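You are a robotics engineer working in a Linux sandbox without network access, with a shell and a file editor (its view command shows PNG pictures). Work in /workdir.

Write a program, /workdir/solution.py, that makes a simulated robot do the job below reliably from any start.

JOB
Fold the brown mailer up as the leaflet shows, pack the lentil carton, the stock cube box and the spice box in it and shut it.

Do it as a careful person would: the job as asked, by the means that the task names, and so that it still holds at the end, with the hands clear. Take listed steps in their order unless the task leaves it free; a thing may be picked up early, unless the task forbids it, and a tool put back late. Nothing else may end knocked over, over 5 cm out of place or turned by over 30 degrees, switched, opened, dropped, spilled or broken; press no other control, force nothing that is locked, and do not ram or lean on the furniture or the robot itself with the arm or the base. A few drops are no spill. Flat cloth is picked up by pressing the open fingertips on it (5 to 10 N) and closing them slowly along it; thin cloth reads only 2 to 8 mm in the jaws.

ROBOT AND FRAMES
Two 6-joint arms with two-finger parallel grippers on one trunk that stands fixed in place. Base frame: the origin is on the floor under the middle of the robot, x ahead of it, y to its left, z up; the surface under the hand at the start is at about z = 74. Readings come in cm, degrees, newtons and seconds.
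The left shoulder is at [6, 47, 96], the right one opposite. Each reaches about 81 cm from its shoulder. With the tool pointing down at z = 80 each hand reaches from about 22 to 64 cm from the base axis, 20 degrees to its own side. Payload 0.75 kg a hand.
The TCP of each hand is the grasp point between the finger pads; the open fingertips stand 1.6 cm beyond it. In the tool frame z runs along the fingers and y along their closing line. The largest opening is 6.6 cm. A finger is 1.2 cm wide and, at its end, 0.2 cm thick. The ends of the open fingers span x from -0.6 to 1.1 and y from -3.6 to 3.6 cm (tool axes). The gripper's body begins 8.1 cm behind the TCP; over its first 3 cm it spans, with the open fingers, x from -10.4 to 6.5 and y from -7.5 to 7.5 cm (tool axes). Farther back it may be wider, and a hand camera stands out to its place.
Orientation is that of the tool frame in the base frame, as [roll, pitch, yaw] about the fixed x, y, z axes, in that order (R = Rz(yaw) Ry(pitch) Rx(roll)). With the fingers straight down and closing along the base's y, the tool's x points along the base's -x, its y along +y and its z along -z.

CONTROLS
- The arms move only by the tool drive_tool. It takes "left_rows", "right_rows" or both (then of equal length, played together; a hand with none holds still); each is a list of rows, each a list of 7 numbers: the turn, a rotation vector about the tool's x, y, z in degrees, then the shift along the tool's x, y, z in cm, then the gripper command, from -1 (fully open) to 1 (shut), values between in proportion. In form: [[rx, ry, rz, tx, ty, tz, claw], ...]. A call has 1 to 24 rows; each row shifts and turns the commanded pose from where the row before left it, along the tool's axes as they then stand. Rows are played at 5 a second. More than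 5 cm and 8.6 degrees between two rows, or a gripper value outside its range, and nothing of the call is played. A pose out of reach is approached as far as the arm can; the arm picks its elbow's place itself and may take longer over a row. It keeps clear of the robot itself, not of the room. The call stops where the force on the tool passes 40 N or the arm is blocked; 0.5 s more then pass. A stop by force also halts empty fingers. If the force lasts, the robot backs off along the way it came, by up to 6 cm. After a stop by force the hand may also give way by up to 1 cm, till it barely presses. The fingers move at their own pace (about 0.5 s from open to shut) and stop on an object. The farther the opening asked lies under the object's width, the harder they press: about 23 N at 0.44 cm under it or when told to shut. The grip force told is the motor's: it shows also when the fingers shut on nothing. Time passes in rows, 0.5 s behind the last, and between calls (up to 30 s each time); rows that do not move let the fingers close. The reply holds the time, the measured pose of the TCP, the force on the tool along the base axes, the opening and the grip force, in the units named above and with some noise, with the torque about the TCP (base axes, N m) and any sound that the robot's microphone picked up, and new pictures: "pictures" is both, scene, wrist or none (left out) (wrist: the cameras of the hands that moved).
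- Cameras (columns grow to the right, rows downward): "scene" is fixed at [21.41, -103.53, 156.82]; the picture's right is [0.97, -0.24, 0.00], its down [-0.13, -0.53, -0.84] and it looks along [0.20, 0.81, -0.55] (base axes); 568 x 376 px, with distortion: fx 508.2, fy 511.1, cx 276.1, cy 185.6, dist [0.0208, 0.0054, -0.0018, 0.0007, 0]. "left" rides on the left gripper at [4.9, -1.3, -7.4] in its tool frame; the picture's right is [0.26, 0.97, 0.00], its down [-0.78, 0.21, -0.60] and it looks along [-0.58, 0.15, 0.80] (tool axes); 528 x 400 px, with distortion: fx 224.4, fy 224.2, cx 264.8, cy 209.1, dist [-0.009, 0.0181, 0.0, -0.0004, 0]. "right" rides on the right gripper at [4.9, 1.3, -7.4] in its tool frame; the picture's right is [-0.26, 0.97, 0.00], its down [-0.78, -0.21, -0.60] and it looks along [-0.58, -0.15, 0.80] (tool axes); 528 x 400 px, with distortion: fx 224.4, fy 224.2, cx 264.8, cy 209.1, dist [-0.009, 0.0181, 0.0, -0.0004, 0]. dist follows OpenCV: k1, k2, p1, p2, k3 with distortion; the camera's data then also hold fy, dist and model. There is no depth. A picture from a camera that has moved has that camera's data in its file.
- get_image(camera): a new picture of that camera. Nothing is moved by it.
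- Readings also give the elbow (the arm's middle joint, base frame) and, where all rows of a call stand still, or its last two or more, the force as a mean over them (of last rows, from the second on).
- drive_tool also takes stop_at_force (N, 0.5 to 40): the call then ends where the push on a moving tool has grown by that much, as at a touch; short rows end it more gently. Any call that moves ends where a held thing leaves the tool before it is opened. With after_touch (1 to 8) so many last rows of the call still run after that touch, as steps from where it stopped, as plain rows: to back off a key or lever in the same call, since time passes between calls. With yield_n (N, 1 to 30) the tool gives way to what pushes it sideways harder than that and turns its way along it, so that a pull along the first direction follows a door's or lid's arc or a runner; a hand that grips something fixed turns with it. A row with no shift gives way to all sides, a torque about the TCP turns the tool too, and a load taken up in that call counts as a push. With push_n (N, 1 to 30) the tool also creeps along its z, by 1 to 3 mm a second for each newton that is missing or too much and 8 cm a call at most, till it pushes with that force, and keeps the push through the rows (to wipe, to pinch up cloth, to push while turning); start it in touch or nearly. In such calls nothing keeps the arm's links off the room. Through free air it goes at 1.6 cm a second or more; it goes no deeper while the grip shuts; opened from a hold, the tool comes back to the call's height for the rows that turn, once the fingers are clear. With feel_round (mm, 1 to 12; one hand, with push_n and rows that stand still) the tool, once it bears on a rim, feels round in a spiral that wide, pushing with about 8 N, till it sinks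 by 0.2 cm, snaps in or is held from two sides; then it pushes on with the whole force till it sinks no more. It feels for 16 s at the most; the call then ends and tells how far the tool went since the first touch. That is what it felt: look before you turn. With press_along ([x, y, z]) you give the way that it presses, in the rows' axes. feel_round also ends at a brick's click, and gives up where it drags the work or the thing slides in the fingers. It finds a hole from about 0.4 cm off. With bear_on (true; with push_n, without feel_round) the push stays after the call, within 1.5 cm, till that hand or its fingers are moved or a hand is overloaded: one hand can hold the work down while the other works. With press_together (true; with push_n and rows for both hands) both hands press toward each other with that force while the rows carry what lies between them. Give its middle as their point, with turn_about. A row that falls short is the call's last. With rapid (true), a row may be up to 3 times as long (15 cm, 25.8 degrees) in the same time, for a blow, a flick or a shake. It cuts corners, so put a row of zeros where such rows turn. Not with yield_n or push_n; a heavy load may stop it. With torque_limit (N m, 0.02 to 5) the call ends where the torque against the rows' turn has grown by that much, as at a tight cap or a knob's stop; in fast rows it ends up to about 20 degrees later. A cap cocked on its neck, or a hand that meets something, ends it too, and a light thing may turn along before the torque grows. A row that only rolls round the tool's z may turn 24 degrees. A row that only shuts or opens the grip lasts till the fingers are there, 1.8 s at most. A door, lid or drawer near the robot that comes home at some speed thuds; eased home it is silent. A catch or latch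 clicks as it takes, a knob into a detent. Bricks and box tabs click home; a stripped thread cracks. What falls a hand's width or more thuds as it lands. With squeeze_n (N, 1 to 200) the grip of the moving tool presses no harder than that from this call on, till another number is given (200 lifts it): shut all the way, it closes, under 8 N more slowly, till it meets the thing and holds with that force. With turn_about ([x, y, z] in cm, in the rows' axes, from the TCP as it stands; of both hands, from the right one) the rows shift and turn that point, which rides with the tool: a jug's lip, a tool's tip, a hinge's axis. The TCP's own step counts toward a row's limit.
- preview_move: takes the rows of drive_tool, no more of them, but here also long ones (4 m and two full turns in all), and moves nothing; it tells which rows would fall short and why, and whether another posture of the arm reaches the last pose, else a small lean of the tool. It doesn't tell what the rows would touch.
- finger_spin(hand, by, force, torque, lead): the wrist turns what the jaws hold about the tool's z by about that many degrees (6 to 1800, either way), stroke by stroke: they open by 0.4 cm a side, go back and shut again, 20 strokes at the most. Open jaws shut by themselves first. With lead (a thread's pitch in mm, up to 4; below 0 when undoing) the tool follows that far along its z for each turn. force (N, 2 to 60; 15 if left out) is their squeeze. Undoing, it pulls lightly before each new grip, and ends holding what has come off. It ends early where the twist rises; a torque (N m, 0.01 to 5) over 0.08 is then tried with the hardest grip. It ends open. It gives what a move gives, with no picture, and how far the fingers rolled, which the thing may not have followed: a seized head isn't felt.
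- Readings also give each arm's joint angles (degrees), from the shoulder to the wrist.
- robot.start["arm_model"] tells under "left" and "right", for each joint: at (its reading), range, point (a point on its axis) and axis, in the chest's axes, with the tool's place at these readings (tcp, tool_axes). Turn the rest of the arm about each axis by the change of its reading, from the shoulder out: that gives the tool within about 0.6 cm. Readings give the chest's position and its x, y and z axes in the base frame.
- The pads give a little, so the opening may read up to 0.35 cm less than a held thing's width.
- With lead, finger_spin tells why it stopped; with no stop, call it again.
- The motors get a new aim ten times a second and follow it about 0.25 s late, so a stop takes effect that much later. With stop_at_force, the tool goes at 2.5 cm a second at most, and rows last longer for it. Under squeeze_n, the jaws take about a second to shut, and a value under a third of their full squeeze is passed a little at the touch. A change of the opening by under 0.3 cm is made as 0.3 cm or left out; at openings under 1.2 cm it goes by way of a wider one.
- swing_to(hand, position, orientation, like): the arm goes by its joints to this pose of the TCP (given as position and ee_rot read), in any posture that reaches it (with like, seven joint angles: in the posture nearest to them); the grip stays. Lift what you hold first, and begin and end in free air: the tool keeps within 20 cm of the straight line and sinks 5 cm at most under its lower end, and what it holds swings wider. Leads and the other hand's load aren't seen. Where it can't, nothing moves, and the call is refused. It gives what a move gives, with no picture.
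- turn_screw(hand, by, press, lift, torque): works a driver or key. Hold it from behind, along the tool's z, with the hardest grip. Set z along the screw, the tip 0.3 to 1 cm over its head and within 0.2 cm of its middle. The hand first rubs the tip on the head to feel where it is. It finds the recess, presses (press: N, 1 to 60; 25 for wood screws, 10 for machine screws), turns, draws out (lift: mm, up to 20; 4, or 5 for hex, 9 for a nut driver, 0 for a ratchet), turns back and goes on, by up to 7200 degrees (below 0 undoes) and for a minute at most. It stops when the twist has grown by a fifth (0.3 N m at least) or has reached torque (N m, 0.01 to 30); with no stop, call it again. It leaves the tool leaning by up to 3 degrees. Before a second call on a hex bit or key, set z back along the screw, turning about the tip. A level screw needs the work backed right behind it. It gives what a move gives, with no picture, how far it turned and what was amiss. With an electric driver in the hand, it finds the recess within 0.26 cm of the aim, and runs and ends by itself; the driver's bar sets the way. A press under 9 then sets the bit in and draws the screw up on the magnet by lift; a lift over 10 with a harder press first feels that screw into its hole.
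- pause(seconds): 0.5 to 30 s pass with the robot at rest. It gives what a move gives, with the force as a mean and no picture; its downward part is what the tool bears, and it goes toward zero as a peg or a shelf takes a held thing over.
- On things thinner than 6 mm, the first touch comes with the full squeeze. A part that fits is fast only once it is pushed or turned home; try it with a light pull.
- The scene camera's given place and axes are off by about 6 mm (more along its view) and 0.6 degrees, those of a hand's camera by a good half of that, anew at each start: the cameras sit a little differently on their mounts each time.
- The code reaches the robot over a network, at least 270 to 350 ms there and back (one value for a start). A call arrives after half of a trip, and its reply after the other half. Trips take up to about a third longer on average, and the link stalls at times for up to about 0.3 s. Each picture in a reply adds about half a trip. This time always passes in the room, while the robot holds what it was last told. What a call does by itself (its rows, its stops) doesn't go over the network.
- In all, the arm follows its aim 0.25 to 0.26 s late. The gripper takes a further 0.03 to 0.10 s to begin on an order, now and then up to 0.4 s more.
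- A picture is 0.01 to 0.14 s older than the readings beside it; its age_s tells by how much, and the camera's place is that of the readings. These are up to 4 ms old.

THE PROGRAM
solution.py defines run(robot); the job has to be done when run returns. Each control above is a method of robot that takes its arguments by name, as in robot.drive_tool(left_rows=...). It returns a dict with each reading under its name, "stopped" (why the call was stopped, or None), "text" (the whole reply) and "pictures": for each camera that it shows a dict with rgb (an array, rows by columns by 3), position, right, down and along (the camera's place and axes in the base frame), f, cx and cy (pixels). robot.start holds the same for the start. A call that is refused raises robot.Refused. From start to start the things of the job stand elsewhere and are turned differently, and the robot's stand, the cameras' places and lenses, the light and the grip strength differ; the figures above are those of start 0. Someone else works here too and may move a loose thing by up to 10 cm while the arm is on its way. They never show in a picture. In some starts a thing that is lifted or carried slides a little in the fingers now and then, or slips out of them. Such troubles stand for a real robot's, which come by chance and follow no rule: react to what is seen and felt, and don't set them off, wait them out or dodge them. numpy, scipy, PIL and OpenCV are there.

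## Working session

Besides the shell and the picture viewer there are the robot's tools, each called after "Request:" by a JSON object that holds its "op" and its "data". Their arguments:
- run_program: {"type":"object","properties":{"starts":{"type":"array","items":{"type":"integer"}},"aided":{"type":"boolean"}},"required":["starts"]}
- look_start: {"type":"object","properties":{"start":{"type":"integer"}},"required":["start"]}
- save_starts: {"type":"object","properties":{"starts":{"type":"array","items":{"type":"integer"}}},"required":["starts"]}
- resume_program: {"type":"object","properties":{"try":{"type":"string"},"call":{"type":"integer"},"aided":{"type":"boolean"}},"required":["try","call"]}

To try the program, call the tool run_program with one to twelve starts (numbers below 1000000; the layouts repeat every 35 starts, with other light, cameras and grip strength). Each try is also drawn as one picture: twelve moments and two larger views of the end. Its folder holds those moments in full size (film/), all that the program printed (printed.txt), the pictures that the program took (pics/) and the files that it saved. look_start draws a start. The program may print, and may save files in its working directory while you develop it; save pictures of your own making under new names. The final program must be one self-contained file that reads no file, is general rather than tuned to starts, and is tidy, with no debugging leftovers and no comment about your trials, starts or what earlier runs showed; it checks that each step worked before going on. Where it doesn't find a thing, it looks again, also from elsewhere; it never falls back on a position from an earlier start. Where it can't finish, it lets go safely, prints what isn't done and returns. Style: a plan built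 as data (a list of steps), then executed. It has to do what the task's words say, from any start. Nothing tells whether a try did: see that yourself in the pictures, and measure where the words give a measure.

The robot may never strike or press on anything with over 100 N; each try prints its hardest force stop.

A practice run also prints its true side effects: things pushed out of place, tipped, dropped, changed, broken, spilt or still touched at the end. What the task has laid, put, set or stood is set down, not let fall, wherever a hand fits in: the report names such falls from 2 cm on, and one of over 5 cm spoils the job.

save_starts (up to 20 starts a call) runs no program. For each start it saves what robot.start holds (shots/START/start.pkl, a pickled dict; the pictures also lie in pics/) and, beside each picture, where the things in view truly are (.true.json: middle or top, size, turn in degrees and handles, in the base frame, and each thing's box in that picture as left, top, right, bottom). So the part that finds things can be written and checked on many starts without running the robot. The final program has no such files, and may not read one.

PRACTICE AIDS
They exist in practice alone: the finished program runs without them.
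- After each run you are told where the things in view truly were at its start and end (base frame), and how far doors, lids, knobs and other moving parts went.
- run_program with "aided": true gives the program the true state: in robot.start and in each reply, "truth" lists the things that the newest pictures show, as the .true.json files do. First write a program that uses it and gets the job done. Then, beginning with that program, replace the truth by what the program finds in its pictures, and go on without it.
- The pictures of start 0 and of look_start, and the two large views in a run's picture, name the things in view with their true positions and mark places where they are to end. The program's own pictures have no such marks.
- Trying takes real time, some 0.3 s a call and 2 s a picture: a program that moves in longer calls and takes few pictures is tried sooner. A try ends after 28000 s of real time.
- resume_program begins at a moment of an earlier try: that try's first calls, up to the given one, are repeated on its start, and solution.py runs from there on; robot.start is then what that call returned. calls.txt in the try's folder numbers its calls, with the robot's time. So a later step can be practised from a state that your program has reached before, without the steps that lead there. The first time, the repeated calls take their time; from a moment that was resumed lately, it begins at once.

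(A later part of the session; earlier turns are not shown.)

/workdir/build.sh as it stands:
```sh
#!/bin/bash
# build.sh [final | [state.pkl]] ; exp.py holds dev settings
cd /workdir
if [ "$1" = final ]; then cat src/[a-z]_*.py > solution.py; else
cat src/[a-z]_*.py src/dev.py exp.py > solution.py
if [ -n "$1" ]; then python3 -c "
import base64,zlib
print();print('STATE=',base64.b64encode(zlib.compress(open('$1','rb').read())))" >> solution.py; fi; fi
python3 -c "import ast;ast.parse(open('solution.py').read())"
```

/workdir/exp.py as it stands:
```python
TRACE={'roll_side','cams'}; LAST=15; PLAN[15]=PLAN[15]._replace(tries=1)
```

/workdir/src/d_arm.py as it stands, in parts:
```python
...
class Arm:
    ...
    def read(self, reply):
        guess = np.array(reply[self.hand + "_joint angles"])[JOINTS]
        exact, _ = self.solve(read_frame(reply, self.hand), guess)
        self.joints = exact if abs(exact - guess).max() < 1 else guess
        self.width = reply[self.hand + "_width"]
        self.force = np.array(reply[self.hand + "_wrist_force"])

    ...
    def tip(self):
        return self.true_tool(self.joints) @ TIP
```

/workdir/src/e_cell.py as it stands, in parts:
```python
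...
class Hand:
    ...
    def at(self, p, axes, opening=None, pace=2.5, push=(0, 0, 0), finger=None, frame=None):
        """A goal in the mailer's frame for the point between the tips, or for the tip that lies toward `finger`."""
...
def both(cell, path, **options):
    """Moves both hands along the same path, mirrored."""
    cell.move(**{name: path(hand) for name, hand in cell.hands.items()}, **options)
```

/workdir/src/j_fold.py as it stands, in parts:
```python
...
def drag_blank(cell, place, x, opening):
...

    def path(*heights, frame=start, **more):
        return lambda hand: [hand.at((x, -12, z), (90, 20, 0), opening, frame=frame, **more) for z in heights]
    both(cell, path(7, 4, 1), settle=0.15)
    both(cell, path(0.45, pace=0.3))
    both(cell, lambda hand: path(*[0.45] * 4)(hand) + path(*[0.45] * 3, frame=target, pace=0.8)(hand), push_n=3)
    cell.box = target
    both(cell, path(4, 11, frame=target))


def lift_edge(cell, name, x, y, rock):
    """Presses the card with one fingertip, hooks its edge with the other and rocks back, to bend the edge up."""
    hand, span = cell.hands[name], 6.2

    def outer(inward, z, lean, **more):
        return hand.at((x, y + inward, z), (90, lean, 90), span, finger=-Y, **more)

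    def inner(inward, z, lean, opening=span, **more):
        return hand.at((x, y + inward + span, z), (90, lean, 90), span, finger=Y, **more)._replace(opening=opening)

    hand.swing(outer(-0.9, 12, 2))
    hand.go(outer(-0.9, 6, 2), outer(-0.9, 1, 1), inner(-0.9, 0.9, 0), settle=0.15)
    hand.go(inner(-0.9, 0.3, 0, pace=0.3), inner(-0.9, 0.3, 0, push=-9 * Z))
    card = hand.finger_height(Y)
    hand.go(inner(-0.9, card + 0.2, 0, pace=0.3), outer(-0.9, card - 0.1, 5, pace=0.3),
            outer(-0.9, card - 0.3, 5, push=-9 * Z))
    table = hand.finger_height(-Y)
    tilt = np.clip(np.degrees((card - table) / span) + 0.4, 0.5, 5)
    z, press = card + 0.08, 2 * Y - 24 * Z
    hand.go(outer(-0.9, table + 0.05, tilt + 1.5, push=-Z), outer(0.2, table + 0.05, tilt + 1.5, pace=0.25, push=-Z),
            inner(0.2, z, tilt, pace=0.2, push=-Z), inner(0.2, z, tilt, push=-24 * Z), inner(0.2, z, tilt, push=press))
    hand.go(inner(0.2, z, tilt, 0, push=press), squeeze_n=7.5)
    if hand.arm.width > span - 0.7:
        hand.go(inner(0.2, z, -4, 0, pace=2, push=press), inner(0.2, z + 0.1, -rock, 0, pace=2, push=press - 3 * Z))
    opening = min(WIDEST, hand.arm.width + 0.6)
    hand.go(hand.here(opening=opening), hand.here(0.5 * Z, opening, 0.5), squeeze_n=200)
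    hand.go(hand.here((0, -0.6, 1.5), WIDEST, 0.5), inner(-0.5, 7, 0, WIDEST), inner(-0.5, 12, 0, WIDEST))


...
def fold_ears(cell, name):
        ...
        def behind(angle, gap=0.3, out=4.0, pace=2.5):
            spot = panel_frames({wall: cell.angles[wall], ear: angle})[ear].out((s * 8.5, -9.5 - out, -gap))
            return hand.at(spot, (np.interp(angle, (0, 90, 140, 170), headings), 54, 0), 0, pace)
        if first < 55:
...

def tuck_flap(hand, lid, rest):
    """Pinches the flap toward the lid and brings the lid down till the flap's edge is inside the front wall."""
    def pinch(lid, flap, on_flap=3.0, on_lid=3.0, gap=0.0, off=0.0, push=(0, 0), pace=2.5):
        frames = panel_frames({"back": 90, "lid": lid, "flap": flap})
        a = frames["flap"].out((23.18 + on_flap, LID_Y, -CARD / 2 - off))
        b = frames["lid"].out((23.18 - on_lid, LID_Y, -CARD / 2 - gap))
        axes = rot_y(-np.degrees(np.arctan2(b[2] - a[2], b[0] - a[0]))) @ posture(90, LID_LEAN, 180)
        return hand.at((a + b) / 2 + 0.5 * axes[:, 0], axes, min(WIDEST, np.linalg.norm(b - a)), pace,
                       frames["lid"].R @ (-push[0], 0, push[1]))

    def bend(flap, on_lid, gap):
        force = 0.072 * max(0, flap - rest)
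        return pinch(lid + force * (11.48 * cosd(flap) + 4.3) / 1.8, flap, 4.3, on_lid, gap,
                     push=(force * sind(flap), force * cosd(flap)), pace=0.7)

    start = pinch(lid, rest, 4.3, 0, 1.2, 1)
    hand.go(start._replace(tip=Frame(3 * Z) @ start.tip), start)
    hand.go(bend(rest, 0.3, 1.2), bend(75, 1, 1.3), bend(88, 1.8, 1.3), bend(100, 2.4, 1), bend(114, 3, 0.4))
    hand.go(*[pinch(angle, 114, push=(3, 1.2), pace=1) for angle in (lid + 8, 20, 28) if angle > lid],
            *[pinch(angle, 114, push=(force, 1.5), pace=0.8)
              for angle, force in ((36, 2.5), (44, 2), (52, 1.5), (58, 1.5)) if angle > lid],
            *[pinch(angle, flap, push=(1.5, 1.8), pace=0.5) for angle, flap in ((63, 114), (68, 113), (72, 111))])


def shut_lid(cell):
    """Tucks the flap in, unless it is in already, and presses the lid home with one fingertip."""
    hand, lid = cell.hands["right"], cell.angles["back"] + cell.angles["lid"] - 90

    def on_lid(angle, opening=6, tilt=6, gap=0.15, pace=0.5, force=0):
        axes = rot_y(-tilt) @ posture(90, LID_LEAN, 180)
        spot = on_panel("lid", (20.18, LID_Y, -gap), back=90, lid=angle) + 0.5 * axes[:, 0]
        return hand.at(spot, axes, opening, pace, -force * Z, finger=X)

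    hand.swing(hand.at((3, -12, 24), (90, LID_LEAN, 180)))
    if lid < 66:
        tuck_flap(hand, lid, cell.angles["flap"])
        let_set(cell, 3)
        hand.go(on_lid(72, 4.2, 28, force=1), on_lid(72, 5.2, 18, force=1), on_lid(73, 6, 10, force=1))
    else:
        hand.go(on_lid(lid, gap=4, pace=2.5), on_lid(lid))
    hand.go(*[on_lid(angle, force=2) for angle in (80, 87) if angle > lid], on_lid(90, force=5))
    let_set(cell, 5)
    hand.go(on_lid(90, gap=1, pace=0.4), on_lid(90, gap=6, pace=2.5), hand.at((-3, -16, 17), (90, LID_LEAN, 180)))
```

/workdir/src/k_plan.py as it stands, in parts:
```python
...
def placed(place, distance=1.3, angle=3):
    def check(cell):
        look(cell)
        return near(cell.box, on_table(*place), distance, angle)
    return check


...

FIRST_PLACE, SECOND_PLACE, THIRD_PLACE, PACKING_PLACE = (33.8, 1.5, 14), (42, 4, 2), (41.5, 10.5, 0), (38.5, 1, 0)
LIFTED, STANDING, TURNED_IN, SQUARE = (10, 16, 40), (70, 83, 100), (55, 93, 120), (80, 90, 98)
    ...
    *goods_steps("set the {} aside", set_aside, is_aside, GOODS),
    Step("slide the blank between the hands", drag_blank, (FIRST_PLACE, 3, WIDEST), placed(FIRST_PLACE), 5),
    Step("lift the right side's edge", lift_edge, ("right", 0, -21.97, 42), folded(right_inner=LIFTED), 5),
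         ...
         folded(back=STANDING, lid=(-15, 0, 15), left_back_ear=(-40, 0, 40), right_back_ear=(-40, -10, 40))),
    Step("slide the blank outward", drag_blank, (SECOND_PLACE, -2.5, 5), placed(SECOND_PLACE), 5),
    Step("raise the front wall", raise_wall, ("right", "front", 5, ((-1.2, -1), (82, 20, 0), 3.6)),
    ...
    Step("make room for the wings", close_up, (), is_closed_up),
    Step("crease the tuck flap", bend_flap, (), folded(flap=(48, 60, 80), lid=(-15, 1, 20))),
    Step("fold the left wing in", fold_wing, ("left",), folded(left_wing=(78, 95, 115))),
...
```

```bash
cd /workdir && python3 - <<'EOF'
p='src/j_fold.py'; s=open(p).read()
old=s[s.index("    def path(*heights, frame=start"):s.index("def lift_edge")]
new='''    def path(*heights, frame=start, **more):
        return lambda hand: [hand.at((x, -12, z), (90, 20, 0), opening, frame=frame, **more) for z in heights]

    def drag(hand):
        first, last = path(0.45)(hand)[0], path(0.45, frame=target, pace=0.8)(hand)[0]
        way = last.tip.p - first.tip.p
        return [first] * 4 + [last._replace(push=2 * way / max(0.8, np.linalg.norm(way)))] * 3
    both(cell, path(7, 4, 1), settle=0.15)
    both(cell, path(0.45, pace=0.3))
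    both(cell, drag, push_n=3)
    cell.box = target
    both(cell, path(4, 11, frame=target))


'''
s=s.replace(old,new)
s=s.replace("return hand.at(spot, (np.interp(angle, (0, 90, 140, 170), headings), 54, 0), 0, pace)",
"axes = (np.interp(angle, (0, 90, 140, 170), headings), np.interp(angle, (0, 90), (42, 54)), 0)\n            return hand.at(spot, axes, 0, pace)")
s=s.replace('tuck_flap(hand, lid, cell.angles["flap"])','tuck_flap(hand, lid, 60)')
open(p,'w').write(s)
p='src/k_plan.py'; s=open(p).read()
s=s.replace("placed(FIRST_PLACE), 5","placed(FIRST_PLACE), 7").replace("placed(SECOND_PLACE), 5","placed(SECOND_PLACE), 7").replace("(42, 4, 2)","(42.2, 3.8, 1)").replace("flap=(48, 60, 80)","flap=(45, 60, 95)")
open(p,'w').write(s)
EOF
sed -i 's/def tuck_flap(hand, lid, rest):/def tuck_flap(hand, lid, rest=60):/; s/tuck_flap(hand, lid, 60)/tuck_flap(hand, lid)/' src/j_fold.py
python3 dry.py 14; echo > exp.py; ./build.sh runs/062_start14/state_22.pkl
```

```text
14 8 lift the left back ear  l.j2:4.0[1355]
14 9 raise the back wall  l.j6:4.8[1385] l.cam-card:0.1[1394]
14 10 slide the blank outward  l.rail-card:0.1[1327] l.wrist-card:0.3[1327] l.stalk-card:0.1[1327] r.rail-card:0.1[1327]
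14 11 raise the front wall  r.cam-card:0.3[1392] r.stalk-card:0.3[1392]
14 12 fold the right ears in  r.stalk-card:0.8[1412] r.rail-card:0.5[1412]
14 13 fold the left ears in  l.rail-card:0.4[1412]
14 15 roll the left side in  l.rail-lenti:0.7[1459] l.stalk-card:0.3[1466] hands:0.8[1466]
14 17 roll the right side in  r.stalk-card:0.2[1466]
14 22 make room between them  r.finger-lenti:0.0[1239] r.finger-stock:0.0[1239]
14 23 pack the spice box  r.finger-lenti:0.2[1133] r.finger-stock:0.2[1133]
14 24 make room for the wings False l.finger-lenti:0.0[1259] r.finger-stock:0.0[1259]
14 26 fold the left wing in  r.finger-spice:0.0[1544] hands:2.4[1547]
14 27 fold the right wing in  l.finger-spice:0.0[1544] hands:2.4[1547]
14 28 shut the lid  r.rail-card:0.1[1599] r.cam-card:0.6[1577]
```

Request:
{"op": "resume_program", "data": {"try": "062_start14", "call": 469, "aided": true}}

```text
start 14: the program ran to its end; ended at 952 s after 39 calls; force stops 0; side effects: soup box left side is still touched; picture: runs/064_start14/film.png
truly, at the start (base frame, cm): brown mailer middle [30.8, -5.0, 74.1], turned -89.0 degrees; lentil carton middle [47.6, 31.2, 74.9], turned -108.0 degrees; brown mailer inside top [31.2, -5.0, 74.3], turned -89.0 degrees; stock cube box middle [53.2, 22.5, 74.9], turned -101.0 degrees; spice box middle [52.0, -25.6, 74.9], turned -78.0 degrees; brown mailer left inner wall middle [30.5, 14.2, 74.1], turned to 0.0 degrees (shut 90.0, open 0.0); brown mailer left wall top middle [30.5, 11.0, 74.1], turned to 0.0 degrees (shut 90.0, open 0.0); brown mailer back wall middle [39.6, -4.8, 74.1], turned to -0.0 degrees (shut 90.0, open 0.0); brown mailer right outer wall middle [31.1, -17.7, 74.1], turned to -0.0 degrees (shut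 90.0, open 0.0); brown mailer left outer wall middle [30.6, 7.8, 74.1], turned to -0.0 degrees (shut 90.0, open 0.0); brown mailer right back ear middle [39.7, -16.9, 74.1], turned to 0.0 degrees (shut 90.0, open 0.0); brown mailer left back ear middle [39.3, 7.3, 74.1], turned to 0.0 degrees (shut 90.0, open 0.0); brown mailer right wall top middle [31.1, -21.0, 74.1], turned to 0.0 degrees (shut 90.0, open 0.0); brown mailer front wall middle [22.1, -5.1, 74.1], turned to 0.0 degrees (shut 90.0, open 0.0); brown mailer right front ear middle [22.4, -17.2, 74.1], turned to -0.0 degrees (shut 90.0, open 0.0); brown mailer left front ear middle [21.9, 7.0, 74.1], turned to -0.0 degrees (shut 90.0, open 0.0)
truly, at the end (base frame, cm): brown mailer middle [28.2, 16.9, 74.1], turned -69.0 degrees; lentil carton middle [29.8, 9.8, 75.2], turned -73.0 degrees; brown mailer inside top [28.6, 17.1, 74.3], turned -69.0 degrees; stock cube box middle [54.3, 27.2, 74.9], turned -83.0 degrees; spice box middle [57.4, -22.6, 74.9], turned -91.0 degrees; brown mailer right lid wing middle [36.4, 8.5, 84.7], turned to 0.7 degrees (shut 90.0, open 0.0); brown mailer right inner wall middle [35.1, -0.8, 75.0], turned to 16.8 degrees (shut 90.0, open 0.0); brown mailer right front ear middle [28.6, 6.5, 77.0], turned to 82.9 degrees (shut 90.0, open 0.0); brown mailer right wall top middle [34.0, 2.0, 74.2], turned to 0.8 degrees (shut 90.0, open 0.0); brown mailer right back ear middle [35.9, 9.0, 77.5], turned to 75.2 degrees (shut 90.0, open 0.0); brown mailer tuck flap middle [28.5, 17.0, 91.7], turned to 1.3 degrees (shut 90.0, open 0.0); brown mailer right outer wall middle [32.8, 5.0, 74.2], turned to 0.0 degrees (shut 90.0, open 0.0); brown mailer lid middle [32.5, 18.6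, 84.6], turned to 47.9 degrees (shut 90.0, open 0.0); brown mailer front wall middle [22.6, 14.7, 77.0], turned to 88.5 degrees (shut 90.0, open 0.0); brown mailer back wall middle [34.5, 19.4, 76.9], turned to 73.0 degrees (shut 90.0, open 0.0); brown mailer left lid wing middle [28.6, 28.7, 84.8], turned to -1.3 degrees (shut 90.0, open 0.0)
truly, parts that move: brown mailer left inner wall turns from 90 (shut) to 0 (open) degrees: 0 at the start, 0 to 64.9 on the way, 38.7 at the end; brown mailer left wall top turns from 90 (shut) to 0 (open) degrees: 0 at the start, 0 to 98.1 on the way, 54.7 at the end; brown mailer back wall turns from 90 (shut) to 0 (open) degrees: -0 at the start, -0.1 to 150 on the way, 73 at the end; brown mailer right outer wall turns from 90 (shut) to 0 (open) degrees: -0 at the start, -0.2 to 3.7 on the way, 0 at the end; brown mailer left outer wall turns from 90 (shut) to 0 (open) degrees: -0 at the start, -0.2 to 89 on the way, 42.2 at the end; brown mailer right back ear turns from 90 (shut) to 0 (open) degrees: 0 at the start, -18.6 to 162.1 on the way, 75.2 at the end; brown mailer left back ear turns from 90 (shut) to 0 (open) degrees: 0 at the start, -40.3 to 167.2 on the way, 88 at the end; brown mailer right wall top turns from 90 (shut) to 0 (open) degrees: 0 at the start, -0.2 to 5.5 on the way, 0.8 at the end
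FAILED at 22 make room between them: the lentil carton is not in its place in the mailer
```

```bash
cd /workdir && ./build.sh
```

```text
(no output)
```

Request:
{"op": "run_program", "data": {"starts": [0,1,2,14,5,31], "aided": true}}

```text
start 0: the program ran to its end; ended at 1473 s after 742 calls; force stops 0; side effects: none; picture: runs/065_start0/film.png
truly, at the start (base frame, cm): brown mailer middle [33.6, -3.4, 74.1], turned -93.0 degrees; lentil carton middle [42.2, 25.1, 74.9], turned -101.0 degrees; brown mailer inside top [34.0, -3.4, 74.3], turned -93.0 degrees; stock cube box middle [47.4, 14.7, 74.9], turned -113.0 degrees; spice box middle [50.0, -24.7, 74.9], turned -76.0 degrees; brown mailer right outer wall middle [33.0, -16.1, 74.1], turned to -0.0 degrees (shut 90.0, open 0.0); brown mailer right wall top middle [32.8, -19.4, 74.1], turned to 0.0 degrees (shut 90.0, open 0.0); brown mailer right back ear middle [41.7, -15.9, 74.1], turned to 0.0 degrees (shut 90.0, open 0.0); brown mailer back wall middle [42.4, -3.8, 74.1], turned to -0.0 degrees (shut 90.0, open 0.0); brown mailer right front ear middle [24.4, -15.0, 74.1], turned to -0.0 degrees (shut 90.0, open 0.0); brown mailer front wall middle [24.9, -2.9, 74.1], turned to 0.0 degrees (shut 90.0, open 0.0); brown mailer right inner wall middle [32.7, -22.5, 74.1], turned to 0.0 degrees (shut 90.0, open 0.0); brown mailer left wall top middle [34.4, 12.6, 74.1], turned to 0.0 degrees (shut 90.0, open 0.0); brown mailer left outer wall middle [34.3, 9.3, 74.1], turned to -0.0 degrees (shut 90.0, open 0.0); brown mailer left inner wall middle [34.6, 15.8, 74.1], turned to 0.0 degrees (shut 90.0, open 0.0); brown mailer right lid wing middle [50.6, -15.1, 74.1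], turned to 0.0 degrees (shut 90.0, open 0.0)
truly, at the end (base frame, cm): brown mailer middle [37.0, 2.3, 74.1], turned -97.0 degrees; lentil carton middle [37.9, 6.4, 75.2], turned -98.0 degrees; brown mailer inside top [37.4, 2.2, 74.3], turned -97.0 degrees; stock cube box middle [37.3, -3.0, 75.2], turned -99.0 degrees; spice box middle [37.5, 1.7, 75.2], turned -99.0 degrees; brown mailer right lid wing middle [39.5, -6.7, 85.7], turned to 92.6 degrees (shut 90.0, open 0.0); brown mailer right wall top middle [35.9, -7.2, 80.0], turned to 89.2 degrees (shut 90.0, open 0.0); brown mailer left wall top middle [38.2, 11.7, 79.9], turned to 94.1 degrees (shut 90.0, open 0.0); brown mailer left lid wing middle [41.6, 10.4, 85.7], turned to 92.3 degrees (shut 90.0, open 0.0); brown mailer right outer wall middle [35.9, -7.5, 77.1], turned to 89.5 degrees (shut 90.0, open 0.0); brown mailer left front ear middle [34.9, 12.1, 76.9], turned to 89.5 degrees (shut 90.0, open 0.0); brown mailer right inner wall middle [35.9, -6.8, 77.1], turned to 90.0 degrees (shut 90.0, open 0.0); brown mailer left outer wall middle [38.2, 12.0, 77.1], turned to 89.5 degrees (shut 90.0, open 0.0); brown mailer left inner wall middle [38.2, 11.3, 77.0], turned to 85.1 degrees (shut 90.0, open 0.0); brown mailer tuck flap middle [40.1, 1.9, 92.2], turned to 70.0 degrees (shut 90.0, open 0.0); brown mailer lid middle [42.7, 1.6, 85.7], turned to 1.6 degrees (shut 90.0, open 0.0)
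truly, parts that move: brown mailer right outer wall turns from 90 (shut) to 0 (open) degrees: -0 at the start, -0.2 to 90.5 on the way, 89.5 at the end; brown mailer right wall top turns from 90 (shut) to 0 (open) degrees: 0 at the start, -0.2 to 98.3 on the way, 89.2 at the end; brown mailer right back ear turns from 90 (shut) to 0 (open) degrees: 0 at the start, -13.4 to 164 on the way, 89.5 at the end; brown mailer back wall turns from 90 (shut) to 0 (open) degrees: -0 at the start, -0.1 to 148 on the way, 90.2 at the end; brown mailer right front ear turns from 90 (shut) to 0 (open) degrees: -0 at the start, -36.3 to 156.7 on the way, 89.5 at the end; brown mailer front wall turns from 90 (shut) to 0 (open) degrees: 0 at the start, 0 to 148.6 on the way, 89.7 at the end; brown mailer right inner wall turns from 90 (shut) to 0 (open) degrees: 0 at the start, 0 to 106.1 on the way, 90 at the end; brown mailer left wall top turns from 90 (shut) to 0 (open) degrees: 0 at the start, 0 to 98.7 on the way, 94.1 at the end
FAILED at 28 shut the lid: the right hand cannot reach [33.4  2.1 82. ]

start 1: the program ran to its end; ended at 1202 s after 599 calls; force stops 1, the hardest at 40 N; side effects: none; picture: runs/065_start1/film.png
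truly, at the start (base frame, cm): brown mailer middle [31.2, -1.5, 74.1], turned -68.0 degrees; lentil carton middle [43.7, 27.7, 74.9], turned -89.0 degrees; brown mailer inside top [31.6, -1.4, 74.3], turned -68.0 degrees; stock cube box middle [53.2, 21.8, 74.9], turned -88.0 degrees; spice box middle [54.1, -15.7, 74.9], turned -126.0 degrees; brown mailer right outer wall middle [36.1, -13.3, 74.1], turned to -0.0 degrees (shut 90.0, open 0.0); brown mailer right wall top middle [37.3, -16.3, 74.1], turned to 0.0 degrees (shut 90.0, open 0.0); brown mailer right front ear middle [27.8, -16.0, 74.1], turned to -0.0 degrees (shut 90.0, open 0.0); brown mailer right inner wall middle [38.5, -19.2, 74.1], turned to 0.0 degrees (shut 90.0, open 0.0); brown mailer right back ear middle [43.8, -9.4, 74.1], turned to 0.0 degrees (shut 90.0, open 0.0); brown mailer left back ear middle [34.6, 13.0, 74.1], turned to 0.0 degrees (shut 90.0, open 0.0); brown mailer left wall top middle [25.1, 13.3, 74.1], turned to 0.0 degrees (shut 90.0, open 0.0); brown mailer left outer wall middle [26.3, 10.3, 74.1], turned to -0.0 degrees (shut 90.0, open 0.0); brown mailer front wall middle [23.1, -4.9, 74.1], turned to 0.0 degrees (shut 90.0, open 0.0); brown mailer left inner wall middle [23.9, 16.2, 74.1], turned to 0.0 degrees (shut 90.0, open 0.0); brown mailer back wall middle [39.3, 1.9, 74.1], turned to -0.0 degrees (shut 90.0, open 0.0)
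truly, at the end (base frame, cm): brown mailer right wall top middle [37.0, -7.5, 80.0], turned to 88.6 degrees (shut 90.0, open 0.0); brown mailer left wall top middle [39.5, 11.4, 79.9], turned to 94.3 degrees (shut 90.0, open 0.0); brown mailer right outer wall middle [37.0, -7.8, 77.1], turned to 89.5 degrees (shut 90.0, open 0.0); brown mailer right inner wall middle [37.1, -7.1, 77.1], turned to 90.7 degrees (shut 90.0, open 0.0); brown mailer right lid wing middle [37.1, -6.6, 77.6], turned to 92.1 degrees (shut 90.0, open 0.0); brown mailer left outer wall middle [39.6, 11.7, 77.1], turned to 89.5 degrees (shut 90.0, open 0.0); brown mailer left lid wing middle [39.4, 10.4, 77.6], turned to 93.2 degrees (shut 90.0, open 0.0); brown mailer left inner wall middle [39.5, 11.0, 77.0], turned to 84.9 degrees (shut 90.0, open 0.0); eight-sided hub middle [26.0, -38.5, 77.9], turned -90.0 degrees; brown mailer lid middle [38.3, 1.9, 79.7], turned to 91.0 degrees (shut 90.0, open 0.0); brown mailer front wall middle [32.4, 2.7, 77.0], turned to 89.1 degrees (shut 90.0, open 0.0); brown mailer tuck flap middle [32.7, 2.7, 76.9], turned to 88.5 degrees (shut 90.0, open 0.0); marble foot middle [40.0, -38.5, 76.7], turned -90.0 degrees; brown mailer back wall middle [44.1, 1.2, 77.1], turned to 91.3 degrees (shut 90.0, open 0.0); yoghurt maker cover middle [34.2, 56.0, 79.6], turned 180.0 degrees; square post middle [54.5, -43.0, 75.2], turned -98.0 degrees
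truly, parts that move: brown mailer right outer wall turns from 90 (shut) to 0 (open) degrees: -0 at the start, -0.2 to 90.8 on the way, 89.5 at the end; brown mailer right wall top turns from 90 (shut) to 0 (open) degrees: 0 at the start, 0 to 98.5 on the way, 88.6 at the end; brown mailer right front ear turns from 90 (shut) to 0 (open) degrees: -0 at the start, -36.7 to 160.1 on the way, 89.5 at the end; brown mailer right inner wall turns from 90 (shut) to 0 (open) degrees: 0 at the start, 0 to 105.4 on the way, 90.7 at the end; brown mailer right back ear turns from 90 (shut) to 0 (open) degrees: 0 at the start, -15.7 to 159.8 on the way, 89.5 at the end; brown mailer left back ear turns from 90 (shut) to 0 (open) degrees: 0 at the start, -38.2 to 163.2 on the way, 89.5 at the end; brown mailer left wall top turns from 90 (shut) to 0 (open) degrees: 0 at the start, -0.3 to 98 on the way, 94.3 at the end; brown mailer left outer wall turns from 90 (shut) to 0 (open) degrees: -0 at the start, -0.2 to 90.5 on the way, 89.5 at the end
done

start 2: the program ran to its end; ended at 879 s after 402 calls; force stops 2, the hardest at 48 N; side effects: none; picture: runs/065_start2/film.png
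truly, at the start (base frame, cm): brown mailer middle [28.7, -0.3, 74.1], turned -72.0 degrees; lentil carton middle [52.8, 27.2, 74.9], turned -98.0 degrees; brown mailer inside top [29.1, -0.2, 74.3], turned -72.0 degrees; stock cube box middle [58.7, 16.9, 74.9], turned -73.0 degrees; spice box middle [57.2, -24.7, 74.9], turned -84.0 degrees; brown mailer left lid wing middle [42.0, 15.4, 74.1], turned to 0.0 degrees (shut 90.0, open 0.0); brown mailer left back ear middle [33.2, 13.9, 74.1], turned to 0.0 degrees (shut 90.0, open 0.0); brown mailer left wall top middle [23.7, 14.9, 74.1], turned to 0.0 degrees (shut 90.0, open 0.0); brown mailer left outer wall middle [24.7, 11.9, 74.1], turned to -0.0 degrees (shut 90.0, open 0.0); brown mailer left inner wall middle [22.8, 18.0, 74.1], turned to 0.0 degrees (shut 90.0, open 0.0); brown mailer lid middle [45.3, 5.1, 74.1], turned to -0.0 degrees (shut 90.0, open 0.0); brown mailer back wall middle [37.1, 2.4, 74.1], turned to -0.0 degrees (shut 90.0, open 0.0); brown mailer right outer wall middle [32.6, -12.4, 74.1], turned to -0.0 degrees (shut 90.0, open 0.0); brown mailer right wall top middle [33.6, -15.5, 74.1], turned to 0.0 degrees (shut 90.0, open 0.0); brown mailer right back ear middle [40.6, -9.1, 74.1], turned to 0.0 degrees (shut 90.0, open 0.0); brown mailer right inner wall middle [34.6, -18.5, 74.1], turned to 0.0 degrees (shut 90.0, open 0.0)
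truly, at the end (base frame, cm): brown mailer middle [31.6, -12.9, 74.1], turned 7.0 degrees; lentil carton middle [50.5, 36.6, 74.9], turned -83.0 degrees; brown mailer inside top [31.5, -12.5, 74.3], turned 7.0 degrees; stock cube box middle [55.7, 27.9, 74.9], turned -83.0 degrees; spice box middle [58.2, -22.3, 74.9], turned -90.0 degrees; brown mailer left wall top middle [22.1, -14.1, 79.9], turned to 93.8 degrees (shut 90.0, open 0.0); brown mailer left front ear middle [22.5, -17.3, 76.9], turned to 89.5 degrees (shut 90.0, open 0.0); brown mailer front wall middle [32.3, -18.7, 77.0], turned to 89.8 degrees (shut 90.0, open 0.0); brown mailer left lid wing middle [20.1, -8.8, 85.8], turned to 1.4 degrees (shut 90.0, open 0.0); brown mailer left inner wall middle [22.5, -14.0, 77.1], turned to 85.5 degrees (shut 90.0, open 0.0); brown mailer left outer wall middle [21.8, -14.1, 77.1], turned to 89.5 degrees (shut 90.0, open 0.0); brown mailer tuck flap middle [30.9, -7.8, 94.0], turned to -0.5 degrees (shut 90.0, open 0.0); brown mailer lid middle [30.9, -7.4, 85.7], turned to 1.5 degrees (shut 90.0, open 0.0); brown mailer back wall middle [30.8, -7.1, 77.1], turned to 91.3 degrees (shut 90.0, open 0.0); brown mailer right front ear middle [41.3, -15.0, 76.9], turned to 92.1 degrees (shut 90.0, open 0.0); brown mailer right inner wall middle [43.5, -11.4, 81.8], turned to 14.4 degrees (shut 90.0, open 0.0)
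truly, parts that move: brown mailer left lid wing turns from 90 (shut) to 0 (open) degrees: 0 at the start, 0 to 2.7 on the way, 1.4 at the end; brown mailer left back ear turns from 90 (shut) to 0 (open) degrees: 0 at the start, -38.2 to 160.8 on the way, 89.5 at the end; brown mailer left wall top turns from 90 (shut) to 0 (open) degrees: 0 at the start, -0.1 to 98.1 on the way, 93.8 at the end; brown mailer left outer wall turns from 90 (shut) to 0 (open) degrees: -0 at the start, -0.2 to 90.5 on the way, 89.5 at the end; brown mailer left inner wall turns from 90 (shut) to 0 (open) degrees: 0 at the start, 0 to 103.5 on the way, 85.5 at the end; brown mailer lid turns from 90 (shut) to 0 (open) degrees: -0 at the start, -0.9 to 1.9 on the way, 1.5 at the end; brown mailer back wall turns from 90 (shut) to 0 (open) degrees: -0 at the start, -0.1 to 148.4 on the way, 91.3 at the end; brown mailer right outer wall turns from 90 (shut) to 0 (open) degrees: -0 at the start, -0.2 to 91.2 on the way, 50.7 at the end
FAILED at 17 roll the right side in: a pose was out of reach

start 14: the program ran to its end; ended at 1241 s after 609 calls; force stops 0; side effects: none; picture: runs/065_start14/film.png
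truly, at the start (base frame, cm): brown mailer middle [30.8, -5.0, 74.1], turned -89.0 degrees; lentil carton middle [47.6, 31.2, 74.9], turned -108.0 degrees; brown mailer inside top [31.2, -5.0, 74.3], turned -89.0 degrees; stock cube box middle [53.2, 22.5, 74.9], turned -101.0 degrees; spice box middle [52.0, -25.6, 74.9], turned -78.0 degrees; brown mailer left inner wall middle [30.5, 14.2, 74.1], turned to 0.0 degrees (shut 90.0, open 0.0); brown mailer left wall top middle [30.5, 11.0, 74.1], turned to 0.0 degrees (shut 90.0, open 0.0); brown mailer back wall middle [39.6, -4.8, 74.1], turned to -0.0 degrees (shut 90.0, open 0.0); brown mailer right outer wall middle [31.1, -17.7, 74.1], turned to -0.0 degrees (shut 90.0, open 0.0); brown mailer left outer wall middle [30.6, 7.8, 74.1], turned to -0.0 degrees (shut 90.0, open 0.0); brown mailer right back ear middle [39.7, -16.9, 74.1], turned to 0.0 degrees (shut 90.0, open 0.0); brown mailer left back ear middle [39.3, 7.3, 74.1], turned to 0.0 degrees (shut 90.0, open 0.0); brown mailer right wall top middle [31.1, -21.0, 74.1], turned to 0.0 degrees (shut 90.0, open 0.0); brown mailer front wall middle [22.1, -5.1, 74.1], turned to 0.0 degrees (shut 90.0, open 0.0); brown mailer right front ear middle [22.4, -17.2, 74.1], turned to -0.0 degrees (shut 90.0, open 0.0); brown mailer left front ear middle [21.9, 7.0, 74.1], turned to -0.0 degrees (shut 90.0, open 0.0)
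truly, at the end (base frame, cm): brown mailer right wall top middle [36.0, -8.0, 79.9], turned to 92.4 degrees (shut 90.0, open 0.0); brown mailer left wall top middle [38.1, 11.0, 79.9], turned to 93.9 degrees (shut 90.0, open 0.0); brown mailer right outer wall middle [35.9, -8.3, 77.1], turned to 89.5 degrees (shut 90.0, open 0.0); brown mailer right lid wing middle [36.1, -7.0, 77.6], turned to 92.8 degrees (shut 90.0, open 0.0); brown mailer right inner wall middle [36.0, -7.6, 77.1], turned to 86.8 degrees (shut 90.0, open 0.0); brown mailer left outer wall middle [38.1, 11.3, 77.1], turned to 89.5 degrees (shut 90.0, open 0.0); brown mailer left lid wing middle [38.0, 10.0, 77.6], turned to 93.0 degrees (shut 90.0, open 0.0); brown mailer left inner wall middle [38.1, 10.6, 77.1], turned to 85.4 degrees (shut 90.0, open 0.0); eight-sided hub middle [26.0, -38.5, 77.9], turned -90.0 degrees; brown mailer front wall middle [31.1, 2.2, 77.0], turned to 89.2 degrees (shut 90.0, open 0.0); brown mailer tuck flap middle [31.4, 2.1, 76.9], turned to 88.4 degrees (shut 90.0, open 0.0); brown mailer lid middle [37.1, 1.5, 79.7], turned to 91.1 degrees (shut 90.0, open 0.0); marble foot middle [40.0, -38.5, 76.7], turned -90.0 degrees; brown mailer back wall middle [42.8, 0.9, 77.1], turned to 91.2 degrees (shut 90.0, open 0.0); yoghurt maker cover middle [34.2, 56.0, 79.6], turned 180.0 degrees; square post middle [54.5, -43.0, 75.2], turned -98.0 degrees
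truly, parts that move: brown mailer left inner wall turns from 90 (shut) to 0 (open) degrees: 0 at the start, 0 to 108.7 on the way, 85.4 at the end; brown mailer left wall top turns from 90 (shut) to 0 (open) degrees: 0 at the start, -0.1 to 98.5 on the way, 93.9 at the end; brown mailer back wall turns from 90 (shut) to 0 (open) degrees: -0 at the start, -0 to 149.9 on the way, 91.2 at the end; brown mailer right outer wall turns from 90 (shut) to 0 (open) degrees: -0 at the start, -0.2 to 90 on the way, 89.5 at the end; brown mailer left outer wall turns from 90 (shut) to 0 (open) degrees: -0 at the start, -0.2 to 90.4 on the way, 89.5 at the end; brown mailer right back ear turns from 90 (shut) to 0 (open) degrees: 0 at the start, -18.5 to 162.4 on the way, 89.5 at the end; brown mailer left back ear turns from 90 (shut) to 0 (open) degrees: 0 at the start, -40.2 to 162.5 on the way, 89.5 at the end; brown mailer right wall top turns from 90 (shut) to 0 (open) degrees: 0 at the start, -0.1 to 98.1 on the way, 92.4 at the end
done

start 5: the program ran to its end; ended at 1181 s after 597 calls; force stops 0; side effects: none; picture: runs/065_start5/film.png
truly, at the start (base frame, cm): brown mailer middle [29.2, -2.8, 74.1], turned -75.0 degrees; lentil carton middle [48.7, 30.6, 74.9], turned -96.0 degrees; brown mailer inside top [29.6, -2.7, 74.3], turned -75.0 degrees; stock cube box middle [54.7, 21.3, 74.9], turned -87.0 degrees; spice box middle [54.9, -13.3, 74.9], turned -57.0 degrees; brown mailer left lid wing middle [43.5, 12.1, 74.1], turned to 0.0 degrees (shut 90.0, open 0.0); brown mailer left back ear middle [34.6, 11.1, 74.1], turned to 0.0 degrees (shut 90.0, open 0.0); brown mailer front wall middle [20.7, -5.0, 74.1], turned to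 0.0 degrees (shut 90.0, open 0.0); brown mailer right front ear middle [23.9, -16.7, 74.1], turned to -0.0 degrees (shut 90.0, open 0.0); brown mailer right outer wall middle [32.5, -15.2, 74.1], turned to -0.0 degrees (shut 90.0, open 0.0); brown mailer right wall top middle [33.3, -18.3, 74.1], turned to 0.0 degrees (shut 90.0, open 0.0); brown mailer tuck flap middle [54.1, 3.7, 74.1], turned to -0.0 degrees (shut 90.0, open 0.0); brown mailer left inner wall middle [24.4, 15.7, 74.1], turned to 0.0 degrees (shut 90.0, open 0.0); brown mailer lid middle [46.1, 1.6, 74.1], turned to -0.0 degrees (shut 90.0, open 0.0); brown mailer back wall middle [37.8, -0.6, 74.1], turned to -0.0 degrees (shut 90.0, open 0.0); brown mailer left wall top middle [25.2, 12.6, 74.1], turned to 0.0 degrees (shut 90.0, open 0.0)
truly, at the end (base frame, cm): brown mailer middle [39.4, 2.4, 74.2], turned -96.0 degrees; lentil carton middle [40.3, 6.3, 75.2], turned -97.0 degrees; brown mailer inside top [39.8, 2.3, 74.3], turned -96.0 degrees; stock cube box middle [39.4, -2.9, 75.2], turned -97.0 degrees; spice box middle [39.9, 1.6, 75.2], turned -97.0 degrees; brown mailer right lid wing middle [44.1, -9.0, 85.8], turned to -1.0 degrees (shut 90.0, open 0.0); brown mailer right wall top middle [38.4, -7.1, 80.0], turned to 88.5 degrees (shut 90.0, open 0.0); brown mailer left wall top middle [40.4, 11.8, 79.9], turned to 95.0 degrees (shut 90.0, open 0.0); brown mailer left lid wing middle [46.4, 12.5, 85.8], turned to -1.2 degrees (shut 90.0, open 0.0); brown mailer right outer wall middle [38.4, -7.4, 77.1], turned to 89.5 degrees (shut 90.0, open 0.0); brown mailer right inner wall middle [38.5, -6.7, 77.1], turned to 90.7 degrees (shut 90.0, open 0.0); brown mailer left outer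 wall middle [40.5, 12.2, 77.1], turned to 89.6 degrees (shut 90.0, open 0.0); brown mailer left inner wall middle [40.4, 11.5, 77.0], turned to 85.2 degrees (shut 90.0, open 0.0); brown mailer left back ear middle [43.7, 11.5, 76.9], turned to 89.5 degrees (shut 90.0, open 0.0); brown mailer tuck flap middle [42.7, 2.0, 92.3], turned to 67.5 degrees (shut 90.0, open 0.0); brown mailer front wall middle [33.5, 3.0, 77.0], turned to 89.6 degrees (shut 90.0, open 0.0)
truly, parts that move: brown mailer left lid wing turns from 90 (shut) to 0 (open) degrees: 0 at the start, -1.3 to 1.5 on the way, -1.2 at the end; brown mailer left back ear turns from 90 (shut) to 0 (open) degrees: 0 at the start, -38.4 to 161.5 on the way, 89.5 at the end; brown mailer front wall turns from 90 (shut) to 0 (open) degrees: 0 at the start, 0 to 148.7 on the way, 89.6 at the end; brown mailer right front ear turns from 90 (shut) to 0 (open) degrees: -0 at the start, -36.2 to 160.4 on the way, 89.5 at the end; brown mailer right outer wall turns from 90 (shut) to 0 (open) degrees: -0 at the start, -0.2 to 90.5 on the way, 89.5 at the end; brown mailer right wall top turns from 90 (shut) to 0 (open) degrees: 0 at the start, 0 to 99 on the way, 88.5 at the end; brown mailer tuck flap turns from 90 (shut) to 0 (open) degrees: -0 at the start, -0.1 to 115.4 on the way, 67.5 at the end; brown mailer left inner wall turns from 90 (shut) to 0 (open) degrees: 0 at the start, 0 to 103.5 on the way, 85.2 at the end
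FAILED at 25 crease the tuck flap: the flap is not between the fingers

start 31: the program ran to its end; ended at 1166 s after 642 calls; force stops 1, the hardest at 46 N; side effects: none; picture: runs/065_start31/film.png
truly, at the start (base frame, cm): brown mailer middle [33.7, -4.3, 74.1], turned -92.0 degrees; lentil carton middle [49.2, 29.7, 74.9], turned -79.0 degrees; brown mailer inside top [34.1, -4.4, 74.3], turned -92.0 degrees; stock cube box middle [55.6, 17.4, 74.9], turned -89.0 degrees; spice box middle [52.9, -26.2, 74.9], turned -94.0 degrees; brown mailer left inner wall middle [34.5, 14.8, 74.1], turned to 0.0 degrees (shut 90.0, open 0.0); brown mailer left wall top middle [34.4, 11.6, 74.1], turned to 0.0 degrees (shut 90.0, open 0.0); brown mailer left outer wall middle [34.2, 8.4, 74.1], turned to -0.0 degrees (shut 90.0, open 0.0); brown mailer left back ear middle [42.9, 7.4, 74.1], turned to 0.0 degrees (shut 90.0, open 0.0); brown mailer left front ear middle [25.5, 8.1, 74.1], turned to -0.0 degrees (shut 90.0, open 0.0); brown mailer right outer wall middle [33.2, -17.1, 74.1], turned to -0.0 degrees (shut 90.0, open 0.0); brown mailer right wall top middle [33.1, -20.3, 74.1], turned to 0.0 degrees (shut 90.0, open 0.0); brown mailer right front ear middle [24.6, -16.1, 74.1], turned to -0.0 degrees (shut 90.0, open 0.0); brown mailer right inner wall middle [32.9, -23.5, 74.1], turned to 0.0 degrees (shut 90.0, open 0.0); brown mailer right back ear middle [41.9, -16.8, 74.1], turned to 0.0 degrees (shut 90.0, open 0.0); brown mailer left lid wing middle [51.7, 5.8, 74.1], turned to 0.0 degrees (shut 90.0, open 0.0)
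truly, at the end (base frame, cm): brown mailer middle [37.9, 2.2, 74.1], turned -91.0 degrees; lentil carton middle [38.2, 6.9, 75.2], turned -95.0 degrees; brown mailer inside top [38.3, 2.2, 74.3], turned -91.0 degrees; stock cube box middle [37.9, -3.9, 75.2], turned -91.0 degrees; spice box middle [62.7, -15.3, 74.9], turned -80.0 degrees; brown mailer right lid wing middle [43.7, -8.7, 85.8], turned to -1.1 degrees (shut 90.0, open 0.0); leaflet middle [75.4, -4.5, 87.3], turned -79.0 degrees; brown mailer right back ear middle [41.0, -7.4, 76.9], turned to 89.5 degrees (shut 90.0, open 0.0); brown mailer right wall top middle [37.7, -7.3, 79.9], turned to 93.0 degrees (shut 90.0, open 0.0); square post middle [54.5, -43.0, 75.2], turned -98.0 degrees; brown mailer lid middle [43.8, 2.1, 85.7], turned to 0.1 degrees (shut 90.0, open 0.0); brown mailer tuck flap middle [43.9, 2.1, 94.0], turned to -0.0 degrees (shut 90.0, open 0.0); brown mailer right outer wall middle [37.7, -7.6, 77.1], turned to 89.5 degrees (shut 90.0, open 0.0); brown mailer right inner wall middle [37.7, -6.9, 77.1], turned to 86.3 degrees (shut 90.0, open 0.0); brown mailer back wall middle [43.8, 2.1, 77.1], turned to 89.5 degrees (shut 90.0, open 0.0); marble foot middle [40.0, -38.5, 76.7], turned -90.0 degrees
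truly, parts that move: brown mailer left inner wall turns from 90 (shut) to 0 (open) degrees: 0 at the start, 0 to 109.5 on the way, 85.7 at the end; brown mailer left wall top turns from 90 (shut) to 0 (open) degrees: 0 at the start, 0 to 98.4 on the way, 93.6 at the end; brown mailer left outer wall turns from 90 (shut) to 0 (open) degrees: -0 at the start, -0.2 to 90.5 on the way, 89.5 at the end; brown mailer left back ear turns from 90 (shut) to 0 (open) degrees: 0 at the start, -38.6 to 162.3 on the way, 89.5 at the end; brown mailer left front ear turns from 90 (shut) to 0 (open) degrees: -0 at the start, -30.9 to 166.6 on the way, 89.5 at the end; brown mailer right outer wall turns from 90 (shut) to 0 (open) degrees: -0 at the start, -0.2 to 90.5 on the way, 89.5 at the end; brown mailer right wall top turns from 90 (shut) to 0 (open) degrees: 0 at the start, -0.1 to 98.4 on the way, 93 at the end; brown mailer right front ear turns from 90 (shut) to 0 (open) degrees: -0 at the start, -36.3 to 158.5 on the way, 89.5 at the end
FAILED at 23 pack the spice box: the right hand cannot reach [ 63.5 -15.3  75.6]
```

```bash
cd /workdir; python3 sum.py 65-65
```

```text
065_start0 | FAILED at 28 shut the lid: the right hand cannot reach [33.4  2.1 82. ] | err 0.2 q 0.69
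    1x2: !the lentil carton is no longer where it was 4x5: 5:15 6:18 7:16 8:16 9:82 10x2: 11:84 12:90,95 13:96,95 14:85,88 15:81,98cc 17:82,97cc 22:le 1.6..6.8 st -8.7..-4.1 23:sp -3.5..1.0 24x3:le 1.7..7.0 st -7.5..-2.7 sp -2.8..1.9 25:59 26:92 27x2:19>93 28x3:2,68>2,68>2,70 !the right hand cannot reach [33.3  2.1 82. ] !the right hand cannot reach [33.4  2.1 82. ] !the right hand cannot reach [33.4  2.1 82. ]
065_start1 | done | err 0.3 q 0.77
    5:16 6:18 7:17 8:16 9:82 10x2: 11:85 12:92,92 13:94,94 14:87,89 15:80,99cc 17:82,97cc !stopped in row 3 (right hand): the force on the to 22:le 2.0..7.1 st -8.2..-3.7 23:sp -3.1..1.5 24x2:le 1.7..6.9 st -7.4..-2.9 sp -2.9..1.8 25:59 26:93 27x2:37>92 28:91,88
065_start14 | done | err 0.2 q 0.68
    4x3: 5:16 6:18 7:17 8:17 9:83 11:84 12:93,94 13:96,94 14:85,89 15:80,99cc 17:82,97cc 22:le 1.9..6.9 st -8.4..-3.9 23:sp -3.4..1.1 24x2:le 1.9..6.9 st -7.4..-2.8 sp -2.8..1.8 25:61 26:93 27x2:38>93 28:91,88
065_start2 | FAILED at 17 roll the right side in: a pose was out of reach | err 0.1 q 0.65
    5:16 6:19 7:18 8:16 9:81 10x2: 11:84 12:92,94 13:95,93 14:88,89 15:81,98cc 17x3:53,15>53,14>53,14 !stopped in row 4 (right hand): the force on the to !stopped in row 12 (right hand): the force on the t !a pose was out of reach
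065_start31 | FAILED at 23 pack the spice box: the right hand cannot reach [ 63.5 -15.3  75.6] | err 0.2 q 0.8
    4x4: 5:17 6:19 7:16 8:16 9:82 10x2: 11:84 12:92,93 13:96,94 14:85,90 15:80,100cc 17:81,98cc 18: !stopped in row 23 (left hand): the force on the to 20x2: !the lentil carton is no longer where it was 22:le 2.0..7.5 st -8.4..-3.9 23x4: !the spice box is no longer where it was !the right hand cannot reach [ 63.5 -15.3  75.6] !the right hand cannot reach [ 63.4 -15.1  75.6] !the right hand cannot reach [ 63.5 -15.3  75.6]
065_start5 | FAILED at 25 crease the tuck flap: the flap is not between the fingers | err 0.2 q 0.73
    4x2: 5:16 6:16 7:16 8:16 9:82 10x2: 11:84 12:92,93 13:96,93 14:84,90 15:81,98cc 17:80,99cc 20x2: !the lentil carton is no longer where it was 22:le 1.7..6.9 st -8.3..-3.7 23:sp -3.2..1.3 24x2:le 1.7..6.9 st -7.5..-2.9 sp -2.8..1.7 25x3:60>63>68 !the flap is not between the fingers
```

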